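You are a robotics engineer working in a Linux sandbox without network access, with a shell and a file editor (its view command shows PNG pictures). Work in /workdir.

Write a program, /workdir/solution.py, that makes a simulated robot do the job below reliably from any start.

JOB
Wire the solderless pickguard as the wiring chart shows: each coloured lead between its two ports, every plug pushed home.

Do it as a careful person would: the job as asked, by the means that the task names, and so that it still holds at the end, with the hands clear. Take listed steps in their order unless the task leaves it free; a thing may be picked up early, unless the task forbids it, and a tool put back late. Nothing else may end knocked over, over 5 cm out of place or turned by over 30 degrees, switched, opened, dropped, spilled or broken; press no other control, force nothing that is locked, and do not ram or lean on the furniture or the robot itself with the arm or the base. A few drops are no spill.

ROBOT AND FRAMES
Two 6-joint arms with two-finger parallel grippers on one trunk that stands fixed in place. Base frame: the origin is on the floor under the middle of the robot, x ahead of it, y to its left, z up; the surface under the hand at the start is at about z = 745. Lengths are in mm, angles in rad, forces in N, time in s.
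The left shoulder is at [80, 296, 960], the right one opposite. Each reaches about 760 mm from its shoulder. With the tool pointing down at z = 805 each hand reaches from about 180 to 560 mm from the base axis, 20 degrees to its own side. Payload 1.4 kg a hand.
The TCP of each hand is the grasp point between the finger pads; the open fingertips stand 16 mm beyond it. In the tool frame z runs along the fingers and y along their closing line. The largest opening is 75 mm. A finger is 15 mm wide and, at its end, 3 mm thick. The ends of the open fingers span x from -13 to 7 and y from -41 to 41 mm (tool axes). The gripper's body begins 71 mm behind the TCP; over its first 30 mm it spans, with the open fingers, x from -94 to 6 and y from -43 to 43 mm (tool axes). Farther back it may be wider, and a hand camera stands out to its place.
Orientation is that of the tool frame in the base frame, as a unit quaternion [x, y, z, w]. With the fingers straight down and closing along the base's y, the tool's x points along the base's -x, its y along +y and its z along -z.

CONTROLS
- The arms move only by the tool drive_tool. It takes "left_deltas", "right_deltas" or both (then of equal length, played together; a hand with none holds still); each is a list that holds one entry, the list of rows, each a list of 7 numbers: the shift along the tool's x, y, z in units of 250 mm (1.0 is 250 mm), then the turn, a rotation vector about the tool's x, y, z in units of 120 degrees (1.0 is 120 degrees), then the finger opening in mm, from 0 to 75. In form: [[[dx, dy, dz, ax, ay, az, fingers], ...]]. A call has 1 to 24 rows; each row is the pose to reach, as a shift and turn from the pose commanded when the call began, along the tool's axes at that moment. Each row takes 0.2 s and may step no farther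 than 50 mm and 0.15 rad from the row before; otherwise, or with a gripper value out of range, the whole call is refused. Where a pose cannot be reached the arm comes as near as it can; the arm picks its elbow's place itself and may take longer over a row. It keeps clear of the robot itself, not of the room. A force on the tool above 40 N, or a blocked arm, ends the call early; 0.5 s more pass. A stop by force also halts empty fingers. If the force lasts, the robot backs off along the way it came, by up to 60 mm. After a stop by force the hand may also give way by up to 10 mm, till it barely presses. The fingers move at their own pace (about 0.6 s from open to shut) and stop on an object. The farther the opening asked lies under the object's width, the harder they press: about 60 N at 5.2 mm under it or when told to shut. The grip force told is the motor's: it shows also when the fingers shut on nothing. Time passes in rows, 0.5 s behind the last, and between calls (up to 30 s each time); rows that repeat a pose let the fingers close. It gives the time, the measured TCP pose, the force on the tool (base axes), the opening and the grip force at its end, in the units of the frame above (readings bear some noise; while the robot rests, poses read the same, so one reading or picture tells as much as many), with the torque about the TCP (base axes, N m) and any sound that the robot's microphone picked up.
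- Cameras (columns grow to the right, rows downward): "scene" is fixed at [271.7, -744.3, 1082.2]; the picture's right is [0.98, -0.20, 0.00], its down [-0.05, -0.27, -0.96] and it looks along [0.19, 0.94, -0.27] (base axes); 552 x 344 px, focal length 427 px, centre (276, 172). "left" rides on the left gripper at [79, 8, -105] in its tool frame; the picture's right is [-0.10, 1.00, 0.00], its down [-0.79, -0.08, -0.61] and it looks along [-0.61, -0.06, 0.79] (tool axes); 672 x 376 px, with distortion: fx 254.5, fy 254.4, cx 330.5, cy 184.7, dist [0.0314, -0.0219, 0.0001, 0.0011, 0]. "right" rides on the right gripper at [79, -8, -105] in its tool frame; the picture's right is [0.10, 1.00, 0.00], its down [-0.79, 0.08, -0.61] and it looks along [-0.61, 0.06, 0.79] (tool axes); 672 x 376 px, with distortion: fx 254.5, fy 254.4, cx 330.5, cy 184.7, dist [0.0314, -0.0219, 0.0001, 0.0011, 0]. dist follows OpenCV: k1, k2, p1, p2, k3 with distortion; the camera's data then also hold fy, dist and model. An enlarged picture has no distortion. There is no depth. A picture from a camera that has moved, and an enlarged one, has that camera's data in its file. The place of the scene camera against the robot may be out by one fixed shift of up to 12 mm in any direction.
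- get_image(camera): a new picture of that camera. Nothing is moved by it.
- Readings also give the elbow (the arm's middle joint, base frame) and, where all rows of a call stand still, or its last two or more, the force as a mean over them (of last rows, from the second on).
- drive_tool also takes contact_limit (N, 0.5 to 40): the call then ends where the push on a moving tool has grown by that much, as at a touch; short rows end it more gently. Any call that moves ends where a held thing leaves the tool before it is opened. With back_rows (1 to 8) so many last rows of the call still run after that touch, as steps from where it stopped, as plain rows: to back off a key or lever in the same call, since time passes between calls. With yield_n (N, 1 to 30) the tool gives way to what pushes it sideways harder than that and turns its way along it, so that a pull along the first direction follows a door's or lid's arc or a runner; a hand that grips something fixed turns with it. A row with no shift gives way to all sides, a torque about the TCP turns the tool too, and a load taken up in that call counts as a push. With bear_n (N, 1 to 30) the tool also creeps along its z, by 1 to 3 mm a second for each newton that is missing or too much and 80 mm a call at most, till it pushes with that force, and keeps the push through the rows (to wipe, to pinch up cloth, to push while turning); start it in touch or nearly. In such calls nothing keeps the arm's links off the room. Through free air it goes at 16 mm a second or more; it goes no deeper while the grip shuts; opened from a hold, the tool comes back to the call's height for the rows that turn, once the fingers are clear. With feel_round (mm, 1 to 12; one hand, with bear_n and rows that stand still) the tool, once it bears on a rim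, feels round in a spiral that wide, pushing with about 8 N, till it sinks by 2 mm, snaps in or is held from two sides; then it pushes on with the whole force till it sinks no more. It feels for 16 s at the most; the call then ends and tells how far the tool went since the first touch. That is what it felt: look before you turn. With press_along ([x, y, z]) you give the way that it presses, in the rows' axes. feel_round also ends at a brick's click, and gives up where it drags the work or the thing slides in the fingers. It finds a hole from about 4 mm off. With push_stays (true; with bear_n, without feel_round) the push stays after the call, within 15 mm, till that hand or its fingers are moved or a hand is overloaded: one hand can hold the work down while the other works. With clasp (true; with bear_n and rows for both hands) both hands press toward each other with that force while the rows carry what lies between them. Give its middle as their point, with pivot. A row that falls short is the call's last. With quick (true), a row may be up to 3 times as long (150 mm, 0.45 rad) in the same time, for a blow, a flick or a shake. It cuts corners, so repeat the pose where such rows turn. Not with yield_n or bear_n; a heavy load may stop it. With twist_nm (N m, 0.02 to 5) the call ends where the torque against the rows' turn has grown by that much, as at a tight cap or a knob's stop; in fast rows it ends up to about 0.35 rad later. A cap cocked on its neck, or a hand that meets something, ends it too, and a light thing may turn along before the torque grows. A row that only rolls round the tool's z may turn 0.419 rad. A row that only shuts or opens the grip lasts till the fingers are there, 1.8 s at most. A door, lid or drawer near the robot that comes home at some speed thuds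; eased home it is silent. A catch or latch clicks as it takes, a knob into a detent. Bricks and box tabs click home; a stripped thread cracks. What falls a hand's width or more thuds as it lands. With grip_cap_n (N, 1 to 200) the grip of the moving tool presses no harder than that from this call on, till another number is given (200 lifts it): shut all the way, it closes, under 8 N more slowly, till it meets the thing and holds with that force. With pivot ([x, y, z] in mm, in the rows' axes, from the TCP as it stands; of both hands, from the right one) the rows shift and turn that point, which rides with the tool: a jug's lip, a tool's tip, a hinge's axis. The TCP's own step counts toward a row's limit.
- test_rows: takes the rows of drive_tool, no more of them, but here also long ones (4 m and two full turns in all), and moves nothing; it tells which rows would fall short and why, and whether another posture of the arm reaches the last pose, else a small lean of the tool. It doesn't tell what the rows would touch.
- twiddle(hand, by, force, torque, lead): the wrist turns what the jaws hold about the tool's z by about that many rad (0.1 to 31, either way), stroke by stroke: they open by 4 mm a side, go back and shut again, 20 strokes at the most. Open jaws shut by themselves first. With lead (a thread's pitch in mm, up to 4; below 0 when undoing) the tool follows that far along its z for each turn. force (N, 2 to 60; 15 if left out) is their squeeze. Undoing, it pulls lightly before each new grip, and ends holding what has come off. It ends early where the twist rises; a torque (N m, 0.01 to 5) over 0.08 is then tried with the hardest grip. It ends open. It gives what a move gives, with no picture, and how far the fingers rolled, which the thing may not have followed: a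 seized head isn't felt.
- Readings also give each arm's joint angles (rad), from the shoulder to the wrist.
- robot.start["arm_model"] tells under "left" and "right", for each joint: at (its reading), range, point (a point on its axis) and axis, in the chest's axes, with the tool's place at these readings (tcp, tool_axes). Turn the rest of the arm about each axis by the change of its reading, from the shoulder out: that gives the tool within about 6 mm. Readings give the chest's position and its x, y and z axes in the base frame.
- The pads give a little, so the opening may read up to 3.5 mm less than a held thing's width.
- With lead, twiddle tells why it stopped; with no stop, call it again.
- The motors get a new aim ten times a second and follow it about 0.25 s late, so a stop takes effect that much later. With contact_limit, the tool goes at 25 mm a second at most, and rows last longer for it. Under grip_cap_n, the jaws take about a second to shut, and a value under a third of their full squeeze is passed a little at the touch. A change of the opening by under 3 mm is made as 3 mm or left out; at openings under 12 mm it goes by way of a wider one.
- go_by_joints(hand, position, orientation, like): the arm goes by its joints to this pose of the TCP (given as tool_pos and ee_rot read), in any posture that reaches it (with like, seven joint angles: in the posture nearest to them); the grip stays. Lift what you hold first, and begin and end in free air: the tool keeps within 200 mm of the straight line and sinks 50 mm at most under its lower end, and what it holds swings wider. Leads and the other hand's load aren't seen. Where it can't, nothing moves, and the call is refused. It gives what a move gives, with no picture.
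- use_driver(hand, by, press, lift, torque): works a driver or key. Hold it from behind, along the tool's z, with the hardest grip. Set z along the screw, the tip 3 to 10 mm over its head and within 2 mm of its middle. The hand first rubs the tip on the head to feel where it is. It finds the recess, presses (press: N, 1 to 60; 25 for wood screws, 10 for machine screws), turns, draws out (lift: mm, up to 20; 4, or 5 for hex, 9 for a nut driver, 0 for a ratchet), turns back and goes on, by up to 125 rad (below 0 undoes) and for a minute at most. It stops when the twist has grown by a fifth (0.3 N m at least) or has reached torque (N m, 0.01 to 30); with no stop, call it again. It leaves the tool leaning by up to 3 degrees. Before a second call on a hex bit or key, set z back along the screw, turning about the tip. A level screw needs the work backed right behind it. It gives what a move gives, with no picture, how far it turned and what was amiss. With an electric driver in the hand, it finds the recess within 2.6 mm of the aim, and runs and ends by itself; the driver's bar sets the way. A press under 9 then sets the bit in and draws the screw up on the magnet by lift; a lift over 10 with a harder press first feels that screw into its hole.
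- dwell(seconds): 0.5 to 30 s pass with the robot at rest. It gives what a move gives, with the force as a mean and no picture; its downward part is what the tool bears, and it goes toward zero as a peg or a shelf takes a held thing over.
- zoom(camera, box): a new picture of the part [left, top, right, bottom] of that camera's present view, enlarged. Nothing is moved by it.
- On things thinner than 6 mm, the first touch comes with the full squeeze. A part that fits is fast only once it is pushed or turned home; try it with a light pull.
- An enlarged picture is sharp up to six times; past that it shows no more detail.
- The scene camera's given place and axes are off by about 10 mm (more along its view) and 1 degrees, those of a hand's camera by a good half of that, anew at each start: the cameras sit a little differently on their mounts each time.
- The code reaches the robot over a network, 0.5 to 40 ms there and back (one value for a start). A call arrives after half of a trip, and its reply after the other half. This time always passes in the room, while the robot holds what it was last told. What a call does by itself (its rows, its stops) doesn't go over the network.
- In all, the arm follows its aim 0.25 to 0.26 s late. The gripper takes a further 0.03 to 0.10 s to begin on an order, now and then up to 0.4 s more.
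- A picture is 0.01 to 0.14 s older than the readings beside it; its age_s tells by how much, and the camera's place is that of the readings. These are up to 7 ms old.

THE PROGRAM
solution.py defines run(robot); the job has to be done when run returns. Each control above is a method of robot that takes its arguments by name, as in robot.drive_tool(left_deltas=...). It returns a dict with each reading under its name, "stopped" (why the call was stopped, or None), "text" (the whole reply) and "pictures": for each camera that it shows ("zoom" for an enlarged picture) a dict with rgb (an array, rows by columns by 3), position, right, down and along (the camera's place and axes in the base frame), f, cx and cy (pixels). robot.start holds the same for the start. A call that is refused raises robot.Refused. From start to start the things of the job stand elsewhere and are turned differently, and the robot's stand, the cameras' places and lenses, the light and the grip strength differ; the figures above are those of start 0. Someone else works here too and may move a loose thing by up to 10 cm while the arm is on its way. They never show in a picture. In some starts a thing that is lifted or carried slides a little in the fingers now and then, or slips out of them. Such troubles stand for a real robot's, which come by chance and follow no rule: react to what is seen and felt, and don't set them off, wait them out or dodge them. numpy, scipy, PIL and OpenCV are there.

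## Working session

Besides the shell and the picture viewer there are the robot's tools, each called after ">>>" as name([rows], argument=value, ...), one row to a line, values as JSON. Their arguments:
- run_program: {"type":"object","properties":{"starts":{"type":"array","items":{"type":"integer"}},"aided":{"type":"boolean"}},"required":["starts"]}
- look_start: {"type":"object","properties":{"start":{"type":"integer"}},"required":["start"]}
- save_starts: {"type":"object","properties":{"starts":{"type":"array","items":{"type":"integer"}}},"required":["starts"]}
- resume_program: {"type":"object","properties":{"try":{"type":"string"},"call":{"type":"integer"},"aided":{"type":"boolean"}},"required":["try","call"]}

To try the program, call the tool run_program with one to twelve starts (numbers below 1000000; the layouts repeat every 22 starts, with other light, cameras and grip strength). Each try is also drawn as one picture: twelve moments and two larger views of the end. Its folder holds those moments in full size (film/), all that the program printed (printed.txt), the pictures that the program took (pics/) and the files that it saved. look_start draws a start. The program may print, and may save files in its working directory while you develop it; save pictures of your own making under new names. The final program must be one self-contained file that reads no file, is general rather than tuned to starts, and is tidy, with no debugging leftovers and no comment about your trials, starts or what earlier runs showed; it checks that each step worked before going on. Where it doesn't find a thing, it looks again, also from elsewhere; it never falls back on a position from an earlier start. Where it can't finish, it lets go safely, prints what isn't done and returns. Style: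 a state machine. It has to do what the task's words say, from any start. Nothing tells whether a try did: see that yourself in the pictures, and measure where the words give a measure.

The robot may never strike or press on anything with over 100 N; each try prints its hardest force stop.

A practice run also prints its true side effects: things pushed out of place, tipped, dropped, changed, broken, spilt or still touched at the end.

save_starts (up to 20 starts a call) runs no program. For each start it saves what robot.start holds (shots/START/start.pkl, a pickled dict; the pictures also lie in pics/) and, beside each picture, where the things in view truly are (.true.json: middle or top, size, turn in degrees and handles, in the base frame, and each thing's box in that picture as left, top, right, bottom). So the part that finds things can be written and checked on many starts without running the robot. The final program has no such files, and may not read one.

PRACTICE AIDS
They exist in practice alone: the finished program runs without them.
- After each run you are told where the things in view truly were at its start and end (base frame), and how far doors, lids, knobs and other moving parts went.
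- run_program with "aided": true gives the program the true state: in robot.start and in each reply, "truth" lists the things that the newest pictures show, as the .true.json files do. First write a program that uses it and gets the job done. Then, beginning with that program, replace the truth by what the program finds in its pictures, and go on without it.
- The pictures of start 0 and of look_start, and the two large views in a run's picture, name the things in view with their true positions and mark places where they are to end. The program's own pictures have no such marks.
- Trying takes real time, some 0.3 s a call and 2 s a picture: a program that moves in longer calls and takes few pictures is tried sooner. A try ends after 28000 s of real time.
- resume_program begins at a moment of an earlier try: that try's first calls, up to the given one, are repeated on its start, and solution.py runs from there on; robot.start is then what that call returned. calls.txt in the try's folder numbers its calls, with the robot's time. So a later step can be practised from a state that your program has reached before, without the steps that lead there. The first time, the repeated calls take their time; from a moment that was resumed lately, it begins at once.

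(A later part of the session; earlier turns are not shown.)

```bash
cd /workdir; cat dev/plan.py dev/machine.py
```

```text
from pair import *

# ---------------------------------------------------------------------------
# Planning. Where a hand cannot reach a port, it puts its plug into a free one
# for the time being, and the plugs are then moved on one at a time.
# ---------------------------------------------------------------------------

LONG_LEAN = 24

# Each side of the board is wired from the outside in, so that no slack lies on a free port.
LEFT_LEADS, RIGHT_LEADS, MIDDLE_LEAD = ("white", "yellow", "red"), ("orange", "black", "purple", "green"), "blue"


def least_lean(hand, place):
    """The least lean with which a hand works at a place with ease, else at all; None if it is out of reach."""
    for lean in LEANS:
        room = min(hand.room(shift(5, 0, 0) @ grasp_pose(place, lean, height)) for height in (30, 0))
        if room > (0.2 if lean < LONG_LEAN else 0.1):
            return lean
    return None


def spans(a, b):
    """Whether a cord is long enough for plugs in these two ports."""
    return np.linalg.norm(HOLES[a] - HOLES[b]) < CORD - 30


def in_line(a, b):
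    """Whether the cord of a plug in one port is likely to lie on another."""
    x, y, _ = HOLES[b] - HOLES[a]
    return x > 25 and abs(y) < 0.9 * x


def left_of(a, b):
    """Whether one place is left of another. Of two that are nearly in line, the nearer counts as the left one."""
    return (a - b) @ (-0.1, 1, 0) > 0


def crosses(start, goal, fixed):
    """Whether a plug has to pass its partner on its way, which leaves a coil in the cord."""
    return left_of(start, fixed) != left_of(goal, fixed)


def outward(colour):
    """The side of the board, along its y, on which the slack of a lead is laid."""
    return 1 if colour in LEFT_LEADS else -1


def lifted_way(colour, start, port, fixed):
    """The way to a port for a plug whose partner is seated: so high that the cord does not drag round other plugs.

    A plug that ends up as the outer one goes out with the slack before it comes in.
    """
    outer = {fixed, port} == set(CHART[colour]) and left_of(HOLES[port], HOLES[fixed]) == (outward(colour) > 0)
    end = HOLES[fixed] + (8, 100 * outward(colour), 0) if outer else HOLES[port]
    places = np.linspace(start, end, 7)
    apart = np.linalg.norm((places - HOLES[fixed])[:, :2], axis=1)
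    places[:, 2] = PORT_TOP + np.sqrt(np.maximum((CORD - 42) ** 2 - apart ** 2, 35 ** 2))
    return places


class Planner:
    def __init__(self, bench):
        self.hands, self.to_base = bench.hands, inv(bench.base)
        self.lean = {(hand, port): least_lean(hand, HOLES[port]) for hand in self.hands for port in PORTS}
        self.misses = Counter()

    @contextmanager
    def trying(self, hand, port):
        """A hand that falls short of a port has to lean more there. One that misses it had better use another."""
        try:
            yield
        except OutOfReach:
            self.lean[hand, port] = next((lean for lean in LEANS if lean > (self.lean[hand, port] or 99) + 4), None)
            self.walks.cache_clear()
            raise
        except Missed:
            self.misses[hand, port] += 1
            self.walks.cache_clear()
            raise

    def strain(self, hand, port, lean):
        """The cost of plugging into a port, in moves of a plug. An arm that has to lean far aims badly."""
        return lean / 100 + 1.5 * (lean >= LONG_LEAN) + 10 * (lean > LONG_LEAN) + 3 * self.misses[hand, port]

    def leftward(self, place):
        return apply(self.to_base, place)[1]

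    def nearest_hand(self, place):
        """The lean and the hand that best reach a place."""
        options = [(least_lean(hand, place) or 99, hand) for hand in self.hands]
        lean, hand = min(options, key=lambda option: (option[0], -option[1].side * self.leftward(place)))
        if lean not in LEANS:
            raise Trouble("a plug is out of reach")
        return lean, hand

    def mover(self, a, b):
        """The strain, the lean and the hand that take a plug from one port to another; None if neither hand can."""
        leans = {hand: max(self.lean[hand, a], self.lean[hand, b]) for hand in self.hands
                 if self.lean[hand, a] and self.lean[hand, b]}
        options = [(self.strain(hand, b, lean), lean, hand) for hand, lean in leans.items()]
        side = self.leftward((HOLES[a] + HOLES[b]) / 2)
        return min(options, key=lambda option: (option[0], -option[2].side * side), default=None)

    @lru_cache(None)
    def walks(self, goal, taken):
        """For each pair of ports that a lead's plugs may stand in: the cost of going on to the goal, and the next pair."""
        best, queue = {}, [(0.0, goal, goal), (0.0, goal[::-1], goal)]
        free = [port for port in PORTS if port not in taken]
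        movers = {pair: self.mover(*pair) for pair in product(PORTS, PORTS)}
        while queue:
            cost, pair, after = heapq.heappop(queue)
            if pair in best:
                continue
            best[pair] = cost, after
            for k, port in product((0, 1), free):
                moved, fixed = pair[k], pair[1 - k]
                before = (fixed, port) if k else (port, fixed)
                if before not in best and port not in pair and spans(port, fixed) and movers[port, moved]:
                    risk = 4 * crosses(HOLES[port], HOLES[moved], HOLES[fixed]) + 5 * in_line(fixed, moved)
                    heapq.heappush(queue, (cost + 1 + movers[port, moved][0] + risk, before, pair))
        return best

    def ports_for(self, hand):
        """The ports that a hand can serve, with the plug as it holds it or may catch it, and the strain of each."""
        limit = max(LEANS[0], lean_of(hand.hold) + 3.9) if hand.plug else LEANS[-1]
        leans = {port: self.lean[hand, port] or 99 for port in PORTS}
        return {port: self.strain(hand, port, lean) for port, lean in leans.items() if lean <= limit}

    def first_ports(self, colour, taken, left, right):
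        """The best two ports to put a lead's plugs into first, among those given for each hand."""
        options = [(cost + 4 * left_of(HOLES[b], HOLES[a]) + left[a] + right[b], (a, b))
                   for (a, b), (cost, _) in self.walks(CHART[colour], taken).items()
                   if a in left and b in right and taken.isdisjoint((a, b))]
        if not options:
            raise Trouble(f"the ports of the {colour} lead are out of reach")
        return min(options)[1]

    def order(self):
        """The side of the board that is farther from the robot's middle comes first, while the other's ports are free."""
        sides = LEFT_LEADS + RIGHT_LEADS if self.leftward(np.zeros(3)) > 0 else RIGHT_LEADS + LEFT_LEADS
        return [*sides, MIDDLE_LEAD]


def doubtful(planner, plugs, side):
    """Those plugs on one side of the board that do not show well down in their ports, seen from above."""
    plugs = [plug for plug in plugs if (HOLES[plug.hole][1] + 30) * side > 0]
    if not plugs:
        return
    place = np.array([-75, 40 if side > 0 else -90, 170])
    hand = planner.nearest_hand(place * (1, 1, 0.3))[1]
    travel(hand, pointing(place, 15), 75)
    hand.fix()
    for plug in plugs:
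        fit = hand.look_closely(apply(inv(hand.pose), HOLES[plug.hole] + 9 * UP), hand.pose @ hand.mount)
        standing = sight_standing(hand, plug, fit.camera)
        if standing is None or standing[2, 3] > PORT_TOP + 0.7:
            yield plug
from plan import *

# ---------------------------------------------------------------------------
# The state machine
# ---------------------------------------------------------------------------

State = Enum("State", "CALIBRATE LOCATE SURVEY CHOOSE TAKE FETCH LIFT CATCH EXCHANGE LOWER SEAT WALK PRESS CHECK RECOVER FINISH DONE")
MAX_SETBACKS, MAX_PRESSES = 8, 2
BOARD_LOOKOUTS = ((320, 125, 975), (390, 105, 1000), (260, 105, 1000), (330, 230, 1000))
RACK_LOOKOUTS = ((-45, 190, 220), (-90, 150, 220), (-20, 230, 220))
PLUG_LOOKOUTS = ((-90, 280, 190), (-140, 150, 220), (0, 220, 190), (-60, 60, 190))


class Job:
    """Each state is the method of its name, and returns the next state."""

    def __init__(self, robot):
        self.robot, self.bench = robot, Bench()
        self.hands = self.bench.hands = [Hand(robot, name, self.bench) for name in ("left", "right")]
        self.planner, self.setbacks, self.checked = None, Counter(), False
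        self.colour, self.targets, self.first, self.pivot = None, {}, None, None

    def run(self):
        state = State.CALIBRATE
        while state is not State.DONE:
            self.bench.note('state', job=self, state=state)  # DEV
            try:
                state = getattr(self, state.name.lower())()
            except (Trouble, self.robot.Refused) as trouble:
                print(f"{state.name}: {trouble}")
                self.bench.note('trouble', job=self, trouble=trouble)  # DEV
                self.setbacks[self.colour] += 1
                state = State.RECOVER if self.setbacks[self.colour] < MAX_SETBACKS + 3 else State.FINISH

    @property
    def lead(self):
        return [plug for plug in self.bench.plugs if plug.colour == self.colour]

    @property
    def holders(self):
        return [hand for hand in self.hands if hand.plug]

    def wired(self, colour):
        return {plug.hole for plug in self.bench.plugs if plug.colour == colour} == set(CHART[colour])

    def taken_ports(self):
        return frozenset(plug.hole for plug in self.bench.plugs if plug.colour != self.colour and plug.hole in PORTS)

    def choose_ports(self):
        """Choose the port for each hand. A plug whose partner is on its way stays where it is."""
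        staying = {plug.hole: 0 for plug in self.lead if plug.hole in PORTS and self.holders}
        options = [staying if staying and not hand.plug else self.planner.ports_for(hand) for hand in self.hands]
        self.targets = dict(zip(self.hands, self.planner.first_ports(self.colour, self.taken_ports(), *options)))

    def lean_for(self, hand):
        return self.planner.lean[hand, self.targets[hand]] or LONG_LEAN

    def calibrate(self):
        """Find how each camera sits on its gripper."""
        waiting = self.hands
        for lean in (20, 45, 5):
            go_together({hand: [self.bench.base @ pointing((290, 330 * hand.side, 990), lean)] for hand in waiting}, pace=40)
            waiting = [hand for hand in waiting if not hand.calibrate()]
            if not waiting:
                break
        return State.LOCATE

    def locate(self):
        """Find the board."""
        for x, y, z in BOARD_LOOKOUTS:
            go_together({hand: [self.bench.base @ pointing((x, y * hand.side, z), 5)] for hand in self.hands}, pace=40)
            fits = {hand: find_board(hand.mask(hand.shot(), 3), self.bench) for hand in self.hands}
            poses = {hand: fit.camera @ inv(hand.mount) for hand, fit in fits.items() if fit}
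            boards = [hand.read @ inv(pose) for hand, pose in poses.items()]
            if boards:
                board = blend(boards[0], boards[-1], 0.5)
                self.bench.base = inv(shift(*board[:3, 3]) @ turn("z", np.arctan2(board[1, 0], board[0, 0]) / DEGREE))
                for hand, pose in poses.items():
                    self.bench.note('board', hand, fit=fits[hand])  # DEV
                    hand.learn(pose)
                return State.SURVEY
        raise Trouble("the pickguard is not seen")

    def survey(self):
        """Find which lead belongs to which row of the racks."""
        for x, y, z in RACK_LOOKOUTS:
            go_together({hand: [pointing((x, y * hand.side, z), 5)] for hand in self.hands}, pace=40)
            for hand in self.hands:
                hand.fix()
                hand.white = white_of(hand)
            colours = read_racks(self.hands)
            if colours:
                self.bench.plugs = [Plug(colour, 1 if x < 0 else -1, f"rack {x:+d} {y:+d}")
                                    for colour, y in zip(colours, RACK_ROWS) for x in RACK_ENDS]
                self.planner = Planner(self.bench)
                return State.CHOOSE
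        raise Trouble("the leads are not seen")

    def choose(self):
        """Choose the next lead, and what it needs. The work is checked after the first side of the board, and at the end."""
        todo = [colour for colour in self.planner.order() if self.setbacks[colour] < MAX_SETBACKS]
        proud = {plug.colour for plug in self.bench.plugs if plug.proud and plug.presses < MAX_PRESSES}
        self.colour = next((colour for colour in todo if not self.wired(colour) or colour in proud), None)
        halfway = set(filter(self.wired, CHART)) in (set(LEFT_LEADS), set(RIGHT_LEADS))
        if not self.checked and (halfway or self.colour is None):
            return State.CHECK
        if self.colour is None:
            return State.FINISH
        self.checked = False
        if all(plug.hole in PORTS for plug in self.lead):
            return State.PRESS if self.wired(self.colour) else State.WALK
        self.choose_ports()
        return State.TAKE

    def take(self):
        """Draw one plug of the lead out of its hole."""
        plug = min(self.lead, key=lambda plug: (plug.hole is None, plug.facing < 0))
        if plug.hole is None:
            return State.FETCH
        place = HOLES[plug.hole]
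        self.pivot = place * (-0.9, 1, 1) + BOOT[2] * UP if plug.hole in RACK_HOLES else None
        lean, hand = self.planner.nearest_hand(place)
        if not grasp(hand, plug, max(lean, self.lean_for(hand))):
            return State.TAKE
        draw(hand)
        return State.LIFT

    def fetch(self):
        """Search for a lead with both plugs loose, first on the side of its rack, and pick one plug up."""
        skip = self.setbacks[self.colour] % len(PLUG_LOOKOUTS)
        for x, y, z in PLUG_LOOKOUTS[skip:] + PLUG_LOOKOUTS[:skip]:
            for hand in self.hands[::1 if self.lead[0].row > 0 else -1]:
                lookout = pointing((x, y * hand.side, z), 5)
                if hand.room(lookout) < 0.05:
                    continue
                travel(hand, lookout, 75)
                found = loose_plugs(hand, self.colour)
                grasps = [(*option, lying) for lying in found for option in top_grasps(self.hands, lying)]
                if grasps:
                    _, hand, pose, lying = min(grasps, key=lambda option: option[0])
                    self.pivot = next((apply(other, BOOT) for other in found if other is not lying), None)
                    pick_up(hand, self.lead[0], lying, pose)
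                    return State.LIFT
        raise Trouble(f"no plug of the {self.colour} lead is seen where it can be gripped")

    def lift(self):
        """Lift the held plug till the other one hangs from it."""
        holder, pivot, self.pivot = self.holders[0], self.pivot, None
        self.bench.partner(holder.plug).hole = None
        lift_clear(holder, pivot)
        return State.CATCH

    def catch(self):
        """Grip the hanging plug with the free hand."""
        holder = self.holders[0]
        catcher, plug = holder.other, self.bench.partner(holder.plug)
        present(holder, plug.looks)
        if not catch(catcher, plug, self.lean_for(catcher)):
            if plug.looks > 2:
                raise Trouble(f"the {plug.colour} plug hangs out of reach")
            withdraw(catcher)
            return State.CATCH
        if not (holder.square and catcher.square):
            self.first = holder if catcher.square else catcher
            return State.EXCHANGE
        part_hands(holder, catcher)
        return State.LOWER

    def exchange(self):
        """Let the plug that is in a makeshift hold hang free, to catch it anew."""
        plug = self.first.plug
        give_up_hold(self.first)
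        plug.releases += 1
        if plug.releases > 2:
            raise Trouble(f"the {plug.colour} plug is still not caught squarely")
        return State.CATCH

    def lower(self):
        """Bring both plugs down. The slack will lie on the side of the hand that goes second."""
        self.choose_ports()
        ports, final = self.targets, set(self.targets.values()) == set(CHART[self.colour])
        self.first = max(self.hands, key=lambda hand: (in_line(ports[hand.other], ports[hand]),
                                                       (hand.side == outward(self.colour)) != final))
        bring_down(self.first, ports[self.first])
        return State.SEAT

    def seat(self):
        """Push one held plug home."""
        hand = self.first if self.first.plug else self.first.other
        port, way = self.targets[hand], ()
        if not hand.other.plug:
            rest(hand.other)
            hand.fix()
            if hand is self.first:
                way = lifted_way(self.colour, (hand.pose @ hand.hold)[:3, 3], port, self.bench.partner(hand.plug).hole)
        with self.planner.trying(hand, port):
            carry(hand, port, way)
            insert(hand, port)
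        leave(hand)
        return State.SEAT if self.holders else State.CHOOSE

    def walk(self):
        """Draw out a plug that stands in a port for the time being, to move it on."""
        ports = tuple(plug.hole for plug in self.lead)
        walks = self.planner.walks(CHART[self.colour], self.taken_ports())
        if ports not in walks or not self.taken_ports().isdisjoint(CHART[self.colour]):
            raise Trouble(f"the ports of the {self.colour} lead are taken or out of reach")
        plug, goal = next((plug, goal) for plug, goal in zip(self.lead, walks[ports][1]) if plug.hole != goal)
        _, lean, self.first = self.planner.mover(plug.hole, goal)
        self.targets[self.first] = goal
        with self.planner.trying(self.first, plug.hole):
            if not grasp(self.first, plug, lean):
                return State.CHOOSE
        draw(self.first)
        return State.SEAT

    def press(self):
        """Push home a plug that stands proud of its port."""
        plug = next(plug for plug in self.lead if plug.proud and plug.presses < MAX_PRESSES)
        plug.presses, plug.proud = plug.presses + 1, False
        lean, hand = self.planner.nearest_hand(HOLES[plug.hole])
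        if grasp(hand, plug, lean):
            press(hand, hand.force[2], NOSE)
            leave(hand)
        return State.CHOOSE

    def check(self):
        """Look whether every plug is well down in its port, from close by where that is in doubt."""
        seated = [plug for plug in self.bench.plugs if plug.hole in PORTS and self.wired(plug.colour)]
        for plug in [plug for side in (1, -1) for plug in doubtful(self.planner, seated, side)]:
            lean, hand = self.planner.nearest_hand(HOLES[plug.hole])
            standing = inspect(hand, plug, lean)
            plug.proud = standing is not None and standing[2, 3] > PORT_TOP + 0.5
        self.setbacks.update(plug.colour for plug in seated if plug.hole is None)
        self.checked = True
        return State.CHOOSE

    def recover(self):
        """Find out what the hands still hold, and go on from there."""
        if self.setbacks[None] >= MAX_SETBACKS:
            return State.FINISH
        if self.planner is None:
            return State.LOCATE
        for hand in self.hands:
            hand.settle()
            if hand.width < 7 or hand.plug and hand.plug.hole:
                let_go(hand)
        for hand in self.holders:
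            partner = self.bench.partner(hand.plug)
            if not hand.square and (hand.other.plug or partner.hole in PORTS):
                let_go(hand)
        for hand in self.hands:
            if not hand.plug:
                withdraw(hand)
        if self.setbacks[self.colour] >= MAX_SETBACKS:
            self.put_away()
        if len(self.holders) != 1:
            return State.LOWER if self.holders else State.CHOOSE
        self.first = self.holders[0]
        if self.bench.partner(self.first.plug).hole not in PORTS:
            return State.LIFT
        self.first.rise(np.clip(PORT_TOP + 45 - self.first.pose[2, 3], 0, 25), pace=8)
        self.choose_ports()
        return State.SEAT

    def put_away(self):
        """Give up the lead in hand."""
        for hand in self.holders:
            if hand.other.plug:
                withdraw(hand)
            else:
                lay_down(hand)

    def finish(self):
        """Clear the hands, and tell what is not done."""
        for step in (self.put_away, *(partial(withdraw, hand) for hand in self.hands)):
            try:
                step()
            except (Trouble, self.robot.Refused) as trouble:
                print(f"FINISH: {trouble}")
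        undone = [f"the {colour} lead is not wired" for colour in CHART if not self.wired(colour)]
        undone += [f"the {plug.colour} plug in {plug.hole} may not be home" for plug in self.bench.plugs if plug.proud]
        print("Not done: " + "; ".join(undone) + "." if undone else "All leads are wired and pushed home.")
        return State.DONE


def run(robot):
    Job(robot).run()
```

```bash
cd /workdir; cat dev/bench.py dev/devlog.py; cat solution.py; cat tmp/s.sh; cat tmp/mo.py
```

```text
from hand import *

# ---------------------------------------------------------------------------
# What is known of the bench
# ---------------------------------------------------------------------------


class Plug:
    """`facing` is 1 where the cord leaves along the board's x, and -1 where it leaves against it.

    `hanging` is the direction, in the plug's frame, that points up when it hangs from its cord.
    """

    def __init__(self, colour, facing, hole):
        self.colour, self.facing, self.hole = colour, facing, hole
        self.row, self.hanging = HOLES[hole][1], STRAIGHT
        self.proud, self.presses, self.looks, self.releases = False, 0, 0, 0

    def frame_in(self, hole, height=0.0):
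        return shift(*(HOLES[hole] + height * UP)) @ turn("z", 90 - 90 * self.facing)


class Bench:
    def __init__(self):
        self.base = np.eye(4)
        self.hands, self.plugs, self.sounds = [], [], ""
        self.fixed_edges, self.fixed_boxes = board_model()
        self.plug_edges = Edges.box((-5, 5, -6, 6, 0, BODY), ANY, 2.0, 1.0)
        self.note = lambda *a, **k: None  # DEV

    def partner(self, plug):
        return next(other for other in self.plugs if other.colour == plug.colour and other is not plug)

    def boxes(self):
        plugs = [np.repeat(HOLES[plug.hole], 2) + (-5, 5, -6, 6, 0, BODY) for plug in self.plugs if plug.hole]
        return np.vstack([self.fixed_boxes, *plugs])

    def edges(self, eye):
        """The edges that show from a place."""
        plugs = [self.plug_edges.moved(shift(*HOLES[plug.hole])) for plug in self.plugs if plug.hole]
        edges = Edges.join([self.fixed_edges, *plugs]).seen_from(eye)
        surface = edges.point + unit(edges.out) * (edges.round[:, None] + 0.2)
        return edges[~behind(surface, eye, self.boxes())]

    def clear_height(self, places, reach=14.0):
        """The top of whatever stands within `reach` of each place."""
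        boxes, xy = self.boxes(), np.asarray(places)[:, None, :2]
        gap = np.linalg.norm(np.maximum(0, np.maximum(boxes[:, [0, 2]] - xy, xy - boxes[:, [1, 3]])), axis=2)
        return np.where(gap < reach, boxes[:, 5], 0).max(1)


def board_candidates(shot):
    """Likely frames of the board in the base frame, from the pattern of its green circuit boards."""
    cell, level = 3.0, 745 + DECK
    x, y = np.mgrid[100:760:cell, -450:450:cell]
    seen = apply(inv(shot.read), np.stack([x, y, np.full_like(x, level)], -1))
    pixels = shot.project(seen)
    rgb = shot.sample(shot.smooth, pixels) / np.median(shot.smooth.max(2))
    visible = shot.inside(pixels) & (seen[..., 2] > 50) & (shot.sample(shot.covered, pixels) == 0)
    green = np.clip(((rgb[..., 1] - rgb[..., 0]) / (rgb.sum(2) + 0.15) - 0.02) * 12, 0, 1)
    evidence = np.where(visible, green - 0.3, 0).astype(np.float32)
    found = []
    for yaw in range(-24, 25, 4):
        grid = np.mgrid[-60:61, -60:61].transpose(1, 2, 0) * cell @ turn("z", yaw)[:2, :2]
        u, v = grid[..., 0], grid[..., 1]
        pattern = np.any([(u > a) & (u < b) & (v > c) & (v < d) for a, b, c, d in CIRCUIT_BOARDS], 0).astype(np.float32)
        pattern -= 0.7 * cv2.GaussianBlur(pattern, (0, 0), 5)
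        score = cv2.filter2D(evidence, -1, pattern, borderType=cv2.BORDER_CONSTANT)
        at = np.unravel_index(score.argmax(), score.shape)
        found.append((score[at], shift(x[at], y[at], level - DECK) @ turn("z", yaw)))
    return [board for _, board in sorted(found, key=lambda item: -item[0])[:3]]


def find_board(shot, bench):
    """The best fit of the board's edges to a picture taken from above."""
    fits = []
    for board in board_candidates(shot):
        for rise in (-14, 0, 14):
            camera = inv(board) @ shot.read
            middle = apply(inv(camera), (-45, -20, DECK))
            camera = camera @ shift(*(-unit(middle) * rise))
            trace = Trace(shot, bench.edges(camera[:3, 3]), camera)
            if len(trace) > 300:
                start = slid(camera, shot, trace.best_shift(7), middle[2])
                fits.append(Fit([shot], bench.edges, camera, doubt(shift(*middle), 15, 5), (7, 6, 5, 4, 3, 3, 2, 2), start))
                if fits[-1].share > 0.66:
                    return fits[-1]
    return max((fit for fit in fits if fit.share > 0.5), key=lambda fit: fit.good, default=None)


def colour_at(shot, camera, points):
    """The middle colour that a picture shows at some points; None if most are hidden."""
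    seen = apply(inv(camera), points)
    pixels = shot.project(seen)[None]
    shown = (seen[:, 2] > 30) & shot.inside(pixels)[0] & (shot.sample(shot.covered, pixels)[0] == 0)
    return np.median(shot.sample(shot.smooth, pixels)[0, shown], 0) if shown.mean() > 0.3 else None


def white_of(hand):
    """The colour of the ports' white tops in the hand's last wide picture."""
    rims = [HOLES[port] + (x, y, 0) for port in PORTS for x, y in ((-6, -6), (-6, 6), (-5, 0), (0, 7), (0, -7))]
    camera = hand.pose @ hand.mount
    colours = [colour_at(hand.wide, camera, points) for points in np.reshape(rims, (len(PORTS), -1, 3))]
    return np.percentile([colour for colour in colours if colour is not None], 60, axis=0)


def unlike(rgb, colour):
    """How far colours, as shares of white, are from a named one, in usual deviations."""
    rgb, known = np.maximum(rgb, 0.02), np.array(COLOURS[colour])
    total = rgb.sum(-1)
    hue = np.linalg.norm(rgb / total[..., None] - known / known.sum(), axis=-1)
    return np.hypot(hue / 0.035, np.log(total / known.sum()) / 0.35)


def read_racks(hands):
    """The colour of the lead in each row of the racks; None if too many rows are hidden."""
    inside = np.mgrid[-2:3:2, -2:3:2, 7:14:3].reshape(3, -1).T
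    names, cost = list(CHART), np.zeros((len(RACK_ROWS), len(CHART)))
    for row, y in enumerate(RACK_ROWS):
        hand = hands[y < 0]
        seen = [colour_at(hand.wide, hand.pose @ hand.mount, inside + (x, y, RACK_TOP)) for x in RACK_ENDS]
        seen = [rgb / hand.white for rgb in seen if rgb is not None]
        if seen:
            rgb = max(seen, key=lambda rgb: unlike(rgb, "wood"))
            cost[row] = [min(unlike(rgb, name), 6) for name in names]
    rows, columns = linear_sum_assignment(cost)
    hands[0].bench.note('colours', cost=np.round(cost[rows, columns], 1), names=[names[column] for column in columns])  # DEV
    return [names[column] for column in columns] if (~cost.any(1)).sum() < 2 else None
"""development logging"""
import machine
from machine import *
import pickle,time,traceback
np.set_printoptions(precision=2,suppress=True,linewidth=220)
class Spy:
    def __init__(s,robot): s.r=robot; s.start=robot.start; s.Refused=robot.Refused; s.n=0; s.z=-1; s.last=robot.start
    def __getattr__(s,k):
        f=getattr(s.r,k)
        def g(**kw):
            r=f(**kw); s.n+=1; s.lastany=r; s.last=r if 't' in r else s.last
            if k=='zoom': s.z+=1; r['pictures']['zoom']['index']=s.z
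            return r
        return g
def snapshot(job):
    hs=[{k:(job.bench.plugs.index(v) if k=='plug' and v else v) for k,v in vars(h).items() if k not in('robot','bench','wide','close')} for h in job.hands]
    return dict(hands=hs,base=job.bench.base,plugs=[dict(vars(p)) for p in job.bench.plugs],pivot=job.pivot,colour=job.colour,targets={h.name:t for h,t in job.targets.items()},first=job.first and job.first.name,setbacks=job.setbacks.copy(),lean=job.planner and {(h.name,p):l for (h,p),l in job.planner.lean.items()})
def restore(job,s):
    b=job.bench; b.base=s['base']; b.plugs=[]
    for d in s['plugs']: p=Plug(d['colour'],d['facing'],'NECK'); vars(p).update(d); b.plugs.append(p)
    N={h.name:h for h in job.hands}
    for h,d in zip(job.hands,s['hands']):
        vars(h).update(d); h.plug=None if d['plug'] is None else b.plugs[d['plug']]
    job.pivot,job.colour,job.setbacks=s['pivot'],s['colour'],s['setbacks']; job.targets={N[k]:v for k,v in s['targets'].items()}; job.first=N.get(s['first'])
    if s['lean']: job.planner=Planner(b); pass
class Log:
    def __init__(s,spy,hook=None): s.spy=spy; s.ev=[]; s.f=open('notes.txt','w'); s.hook=hook; s.snaps={}; s.t0=time.time(); s.say('start',time.strftime('%H:%M:%S')); s.c0=time.process_time()
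    def say(s,*a): print(f"{s.spy.n} t{s.spy.last['t']}",*a,file=s.f,flush=True)
    def __call__(s,kind,hand=None,**k):
        if kind in('state','trouble'):
            job=k['job']; s.snaps[s.spy.n]=pickle.dumps((snapshot(job),k['state'].name if kind=='state' else 'RECOVER'))
            if kind=='state': s.say('=====',k['state'].name,job.colour,list(job.targets.values()),'real %.0f cpu %.0f'%(time.time()-s.t0,time.process_time()-s.c0))
            else: s.say('!!!!! TROUBLE',k['trouble'])
            if s.hook: s.hook(kind,job,k.get('state'))
            return
        e=dict(kind=kind,n=s.spy.n); fit=k.pop('fit',None); plug=k.pop('plug',None)
        if hand is not None: e.update(hand=hand.name,mount=hand.mount,width=hand.width,read=hand.read,joints=hand.joints,pose=hand.pose,plugs=[(p.colour,p.facing,p.hole) for p in hand.bench.plugs])
        if fit is not None: e.update(camera=fit.camera,share=fit.share,count=fit.count,pics=[t.shot.picture.get('index') for t in getattr(fit,'traces',[])])
        if plug is not None: e['plug']=(plug.colour,plug.facing,plug.hole)
        h=hand.name[0] if hand else ''
        if kind=='drive':
            ex=[l for l in k['reply']['text'].split('\n') if not l.startswith(('left_','right_','chest','t:','left joints','right joints','stops so far'))]
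            if ex or k['reply']['stopped']: s.say(h,'drive',ex,k['reply']['stopped'],'F',hand.force,'w',hand.width)
            return
        e.update(k); s.ev.append(e)
        if kind=='fix':
            T=fit.camera@inv(hand.mount); P=k['prior']@inv(hand.mount)
            s.say(h,'  fix',T[:3,3],'jump',T[:3,3]-P[:3,3],'%.1f deg share %.2f'%(angle(T,P),fit.share),fit.count,e['pics'],'w',hand.width)
        elif 'frame' in k:
            F=k['frame']; s.say(h,'   ',kind,e.get('plug',''),F[:3,3],'up',np.degrees(F[:3,2][:2]),'yaw %.0f'%np.degrees(np.arctan2(F[1,0],F[0,0])),'share %.2f'%fit.share,fit.count,e['pics'],*(['merit %.2f'%k['merit'],'off %.0f deg'%angle(inv(fit.camera),k['expected']),(inv(fit.camera)-k['expected'])[:3,3]] if 'merit' in k else []))
        elif kind=='held': H=k['hold']; s.say(h,'    held',H[:3,3],'lean %.1f a %.1f t %.1f score %.2f'%(lean_of(H),k['a'],k['t'],k['sc']),k['pics'])
        elif fit is not None: s.say(h,kind,fit.camera[:3,3],'share %.2f'%fit.share,fit.count,e['pics'])
        else: s.say(h,'    ',kind,*[f'{a}={np.round(b,2) if isinstance(b,(float,np.ndarray)) else b}' for a,b in k.items() if a!='camera'])
    def save(s): pickle.dump(s.ev,open('log.pkl','wb')); pickle.dump(s.snaps,open('snaps.pkl','wb'))
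def launch(robot,hook=None,resume=None,body=None,state=None):
    """resume=(run folder prefix, call number as in notes.txt)"""
    import glob
    spy=Spy(robot); first=None
    if resume:
        snap,first=pickle.loads(pickle.load(open(glob.glob(f'/workdir/runs/{resume[0]}*')[0]+'/snaps.pkl','rb'))[resume[1]])
        spy.start=dict(pickle.load(open('/workdir/shots/0/start.pkl','rb'))); spy.n=resume[1]; spy.last=robot.start if 't' in robot.start else {'t':0}
    job=Job(spy); log=job.bench.note=Log(spy,hook)
    if resume: restore(job,snap); first=State[state or first]; job.calibrate=lambda: first
    try:
        if body: body(job)
        else: job.run()
    except StopIteration: pass
    finally: log.say('END real %.0f cpu %.0f'%(time.time()-log.t0,time.process_time()-log.c0)); log.save()
    return job
def overview(job,y=0,x=-60,z=150,hand=None):
    hand=hand or job.hands[int(job.planner.leftward((x,y,0))<0)]
    travel(hand,pointing((x,y,z),20),75); s=hand.shot((20,0,90),2); job.bench.note('OVERVIEW',hand,pics=[s.picture['index']])
def scene(job,p,zoom=3):
    c=job.robot.start['pictures']['scene']; bench=job.bench
    d=apply(inv(bench.base),p)-c['position'];u=c['cx']+c['f']*d@c['right']/(d@c['along']);v=c['cy']+c['f']*d@c['down']/(d@c['along']);w,h=276/zoom,172/zoom
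    u=np.clip(u,w,552-w);v=np.clip(v,h,344-h)
    r=job.robot.zoom(camera='scene',box=[int(u-w),int(v-h),int(u+w),int(v+h)]); bench.note.say('SCENE',r['pictures']['zoom']['index']); return r
import sys; sys.path.insert(0,'/workdir/dev')
from devlog import *
def hook(kind,job,state):
    if kind=='trouble':
        scene(job,(0,0,200),1.0)
        if sum(job.setbacks.values())>=6: raise StopIteration
def run(robot): launch(robot,hook)
# s.sh run_start from to : notes between call numbers
awk -v a=$2 -v b=$3 '$1>=a && $1<=b' /workdir/runs/$1/notes.txt | grep -v "drive \[.stops so far[^,]*,[^,]*\] None" | cut -c1-${4:-190}
# mo.py cols scale overlay(0/1) run:idx[,idx..] ...   crop centre option via env CROP=x0,y0,x1,y1
import os
from rp import *
cols=int(sys.argv[1]); sc=float(sys.argv[2]); ov=int(sys.argv[3]); ims=[]
crop=[int(v) for v in os.environ.get('CROP','0,0,672,378').split(',')]
for a in sys.argv[4:]:
    r,ii=a.split(':'); R=Run(r if '_' in r else os.environ.get('RUN','024')+'_start'+r)
    for i in map(int,ii.split(',')):
        s=R.shot(i); k=sc*672/s.width; im=cv2.resize(s.rgb[:,:,::-1],(int(672*sc),int(378*sc)),interpolation=cv2.INTER_CUBIC if k>1 else cv2.INTER_AREA)
        g=float(os.environ.get('GAMMA',1)); im=(255*(im/255.)**g).astype(np.uint8)
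        for e in R.ev if ov else []:
            if i in e.get('pics',[]) and 'camera' in e:
                fn={'standing':standing_plug,'loose':loose_plug}.get(e['kind'])
                if e['kind'] in('fix','lost') and ov>1:
                    b=Bench(); b.plugs=[Plug(*p) for p in e['plugs'] if p[2]]; fn=b.edges
                if fn:
                    t=Trace(s,fn(e['camera'][:3,3]),e['camera'])
                    for p in t.pixels[::2]: cv2.circle(im,tuple((p*k+(k-1)/2).round().astype(int)),1,(0,255,0) if e['kind'] in('fix','lost') else (255,0,255),-1)
        x0,y0,x1,y1=[int(v*sc) for v in crop]; im=im[y0:y1,x0:x1].copy()
        cv2.putText(im,f'{r[-7:]}:{i}',(5,18),0,.55,(0,255,255),2); ims.append(im)
while len(ims)%cols: ims.append(ims[0]*0)
cv2.imwrite('/workdir/tmp/m.png',np.vstack([np.hstack(ims[k:k+cols]) for k in range(0,len(ims),cols)]))
```

```bash
cd /workdir/tmp; ./s.sh 036_start72 20 75 200
```

```text
23 t19.4 l   fix [-84.8  280.93  44.7 ] jump [-0.12  0.21 -0.1 ] 0.1 deg share 0.78 657 [11, 12] w 10.8
23 t19.4 l     held [ 1.75  0.   19.59] lean 11.9 a -1.2 t 0.0 score 3.30 [12]
23 t19.4 ===== LIFT white ['NECK', 'BRIDGE'] real 43 cpu 3
25 t25.4 ===== CATCH white ['NECK', 'BRIDGE'] real 57 cpu 3
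28 t33.7 r     loose  [ 57.63  70.9  446.56] up [-40.51 -40.33] yaw -151 share 0.75 216 [13] merit 0.83 off 4 deg [-10.17   0.33   1.24]
30 t39.3 r     loose  [ 59.48  69.35 446.49] up [-40.27 -40.71] yaw -166 share 0.79 229 [14] merit 0.85 off 2 deg [-2.37 -0.43 -0.1 ]
32 t41.3 r     loose  [ 61.61  72.54 452.41] up [-40.54 -39.72] yaw -141 share 0.64 242 [15] merit 0.75 off 6 deg [0.13 0.69 7.02]
34 t44.2 r     loose  [ 63.19  74.48 455.28] up [-40.66 -39.91] yaw -151 share 0.60 245 [16] merit 0.71 off 2 deg [-0.02 -0.2   3.8 ]
36 t47.1 r     loose  [ 61.11  71.88 452.25] up [-40.56 -39.86] yaw -143 share 0.62 244 [17] merit 0.74 off 1 deg [-0.08  0.73 -4.45]
38 t49.1 r     held [ 2.95  0.   17.55] lean 7.2 a 0.1 t -0.5 score 1.95 [18]
39 t52.3 ===== LOWER white ['NECK', 'BRIDGE'] real 126 cpu 11
41 t55.7 r again [-74.81 -75.2  237.87] share 0.88 1273 [19]
43 t57.0 r   fix [ 17.47 -23.9  151.29] jump [-4.31 -0.42 -2.4 ] 0.7 deg share 0.88 1271 [20] w 10.8
44 t57.0 l   fix [ 16.03  95.28 151.78] jump [-0.1   0.6  -1.37] 0.4 deg share 0.87 1340 [21] w 10.8
46 t58.5 l   fix [ 17.21  89.63 101.35] jump [ 0.33  1.   -0.25] 0.2 deg share 0.82 1251 [22] w 10.8
46 t58.5 ===== SEAT white ['NECK', 'BRIDGE'] real 149 cpu 11
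46 t58.5 l      carry tilt=0 stops=0 of=0
48 t59.9 l   fix [18.61 89.75 94.15] jump [ 0.32 -0.15  0.1 ] 0.1 deg share 0.84 1188 [23] w 10.8
51 t62.0 l   fix [18.35 90.38 87.08] jump [-0.52 -1.1  -0.32] 0.3 deg share 0.80 1209 [24, 25] w 10.8
51 t62.0 l     held [ 1.59  0.   19.55] lean 11.4 a -0.1 t -0.5 score 2.85 [25]
51 t62.0 l      line miss=[1.04 0.59 3.54] F=[-1.  -0.5  1.1]
52 t64.4 l      line miss=[ 0.4  -1.13  3.25]
53 t66.6 l      line miss=[-0.37 -0.9   4.08]
55 t71.9 l      push depth=15 force=25.5 snapped=False
56 t73.8 l      rocked force=25.3 snapped=False
59 t75.0 l   fix [19.11 91.01 83.94] jump [1.11 1.82 1.22] 0.4 deg share 0.81 1208 [26, 27] w 10.8
59 t75.0 l     held [ 1.6   0.   19.62] lean 10.9 a 0.1 t -0.5 score 2.52 [27]
59 t75.0 l      sunk nose=[1.38 0.63 0.28] F=[0.8 0.1 9.5]
63 t78.3 l   fix [17.02 88.39 85.88] jump [-1.06 -1.81 -0.88] 0.4 deg share 0.82 1226 [28, 29] w 10.8
63 t78.3 l     held [ 1.59 -0.01 19.84] lean 10.9 a 0.1 t 0.0 score 3.17 [29]
63 t78.3 l      line miss=[-0.79 -1.63  2.  ] F=[-0.4 -0.1  0.7]
64 t82.8 l drive ['heard: snap'] None F [-1.   0.5  9.8] w 10.8
66 t85.0 l      push depth=19 force=21.3 snapped=True
69 t86.0 l   fix [17.36 89.88 77.14] jump [0.07 0.03 1.34] 0.2 deg share 0.81 1099 [30, 31] w 10.8
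69 t86.0 l     held [ 1.58 -0.01 19.77] lean 11.4 a -0.1 t 0.5 score 2.99 [31]
69 t86.0 l      sunk nose=[-0.72 -0.05 -6.68] F=[-0.1  0.6 12.8]
71 t88.9 ===== SEAT white ['NECK', 'BRIDGE'] real 224 cpu 12
73 t91.9 r   fix [ 20.48 -24.45 122.23] jump [-0.37 -0.26  0.17] 0.0 deg share 0.87 1200 [32] w 10.8
73 t91.9 r      carry tilt=0 stops=0 of=0
75 t94.2 r   fix [ 20.99 -25.86  92.23] jump [ 1.23 -0.33  0.14] 0.1 deg share 0.92 1314 [33] w 10.8
```

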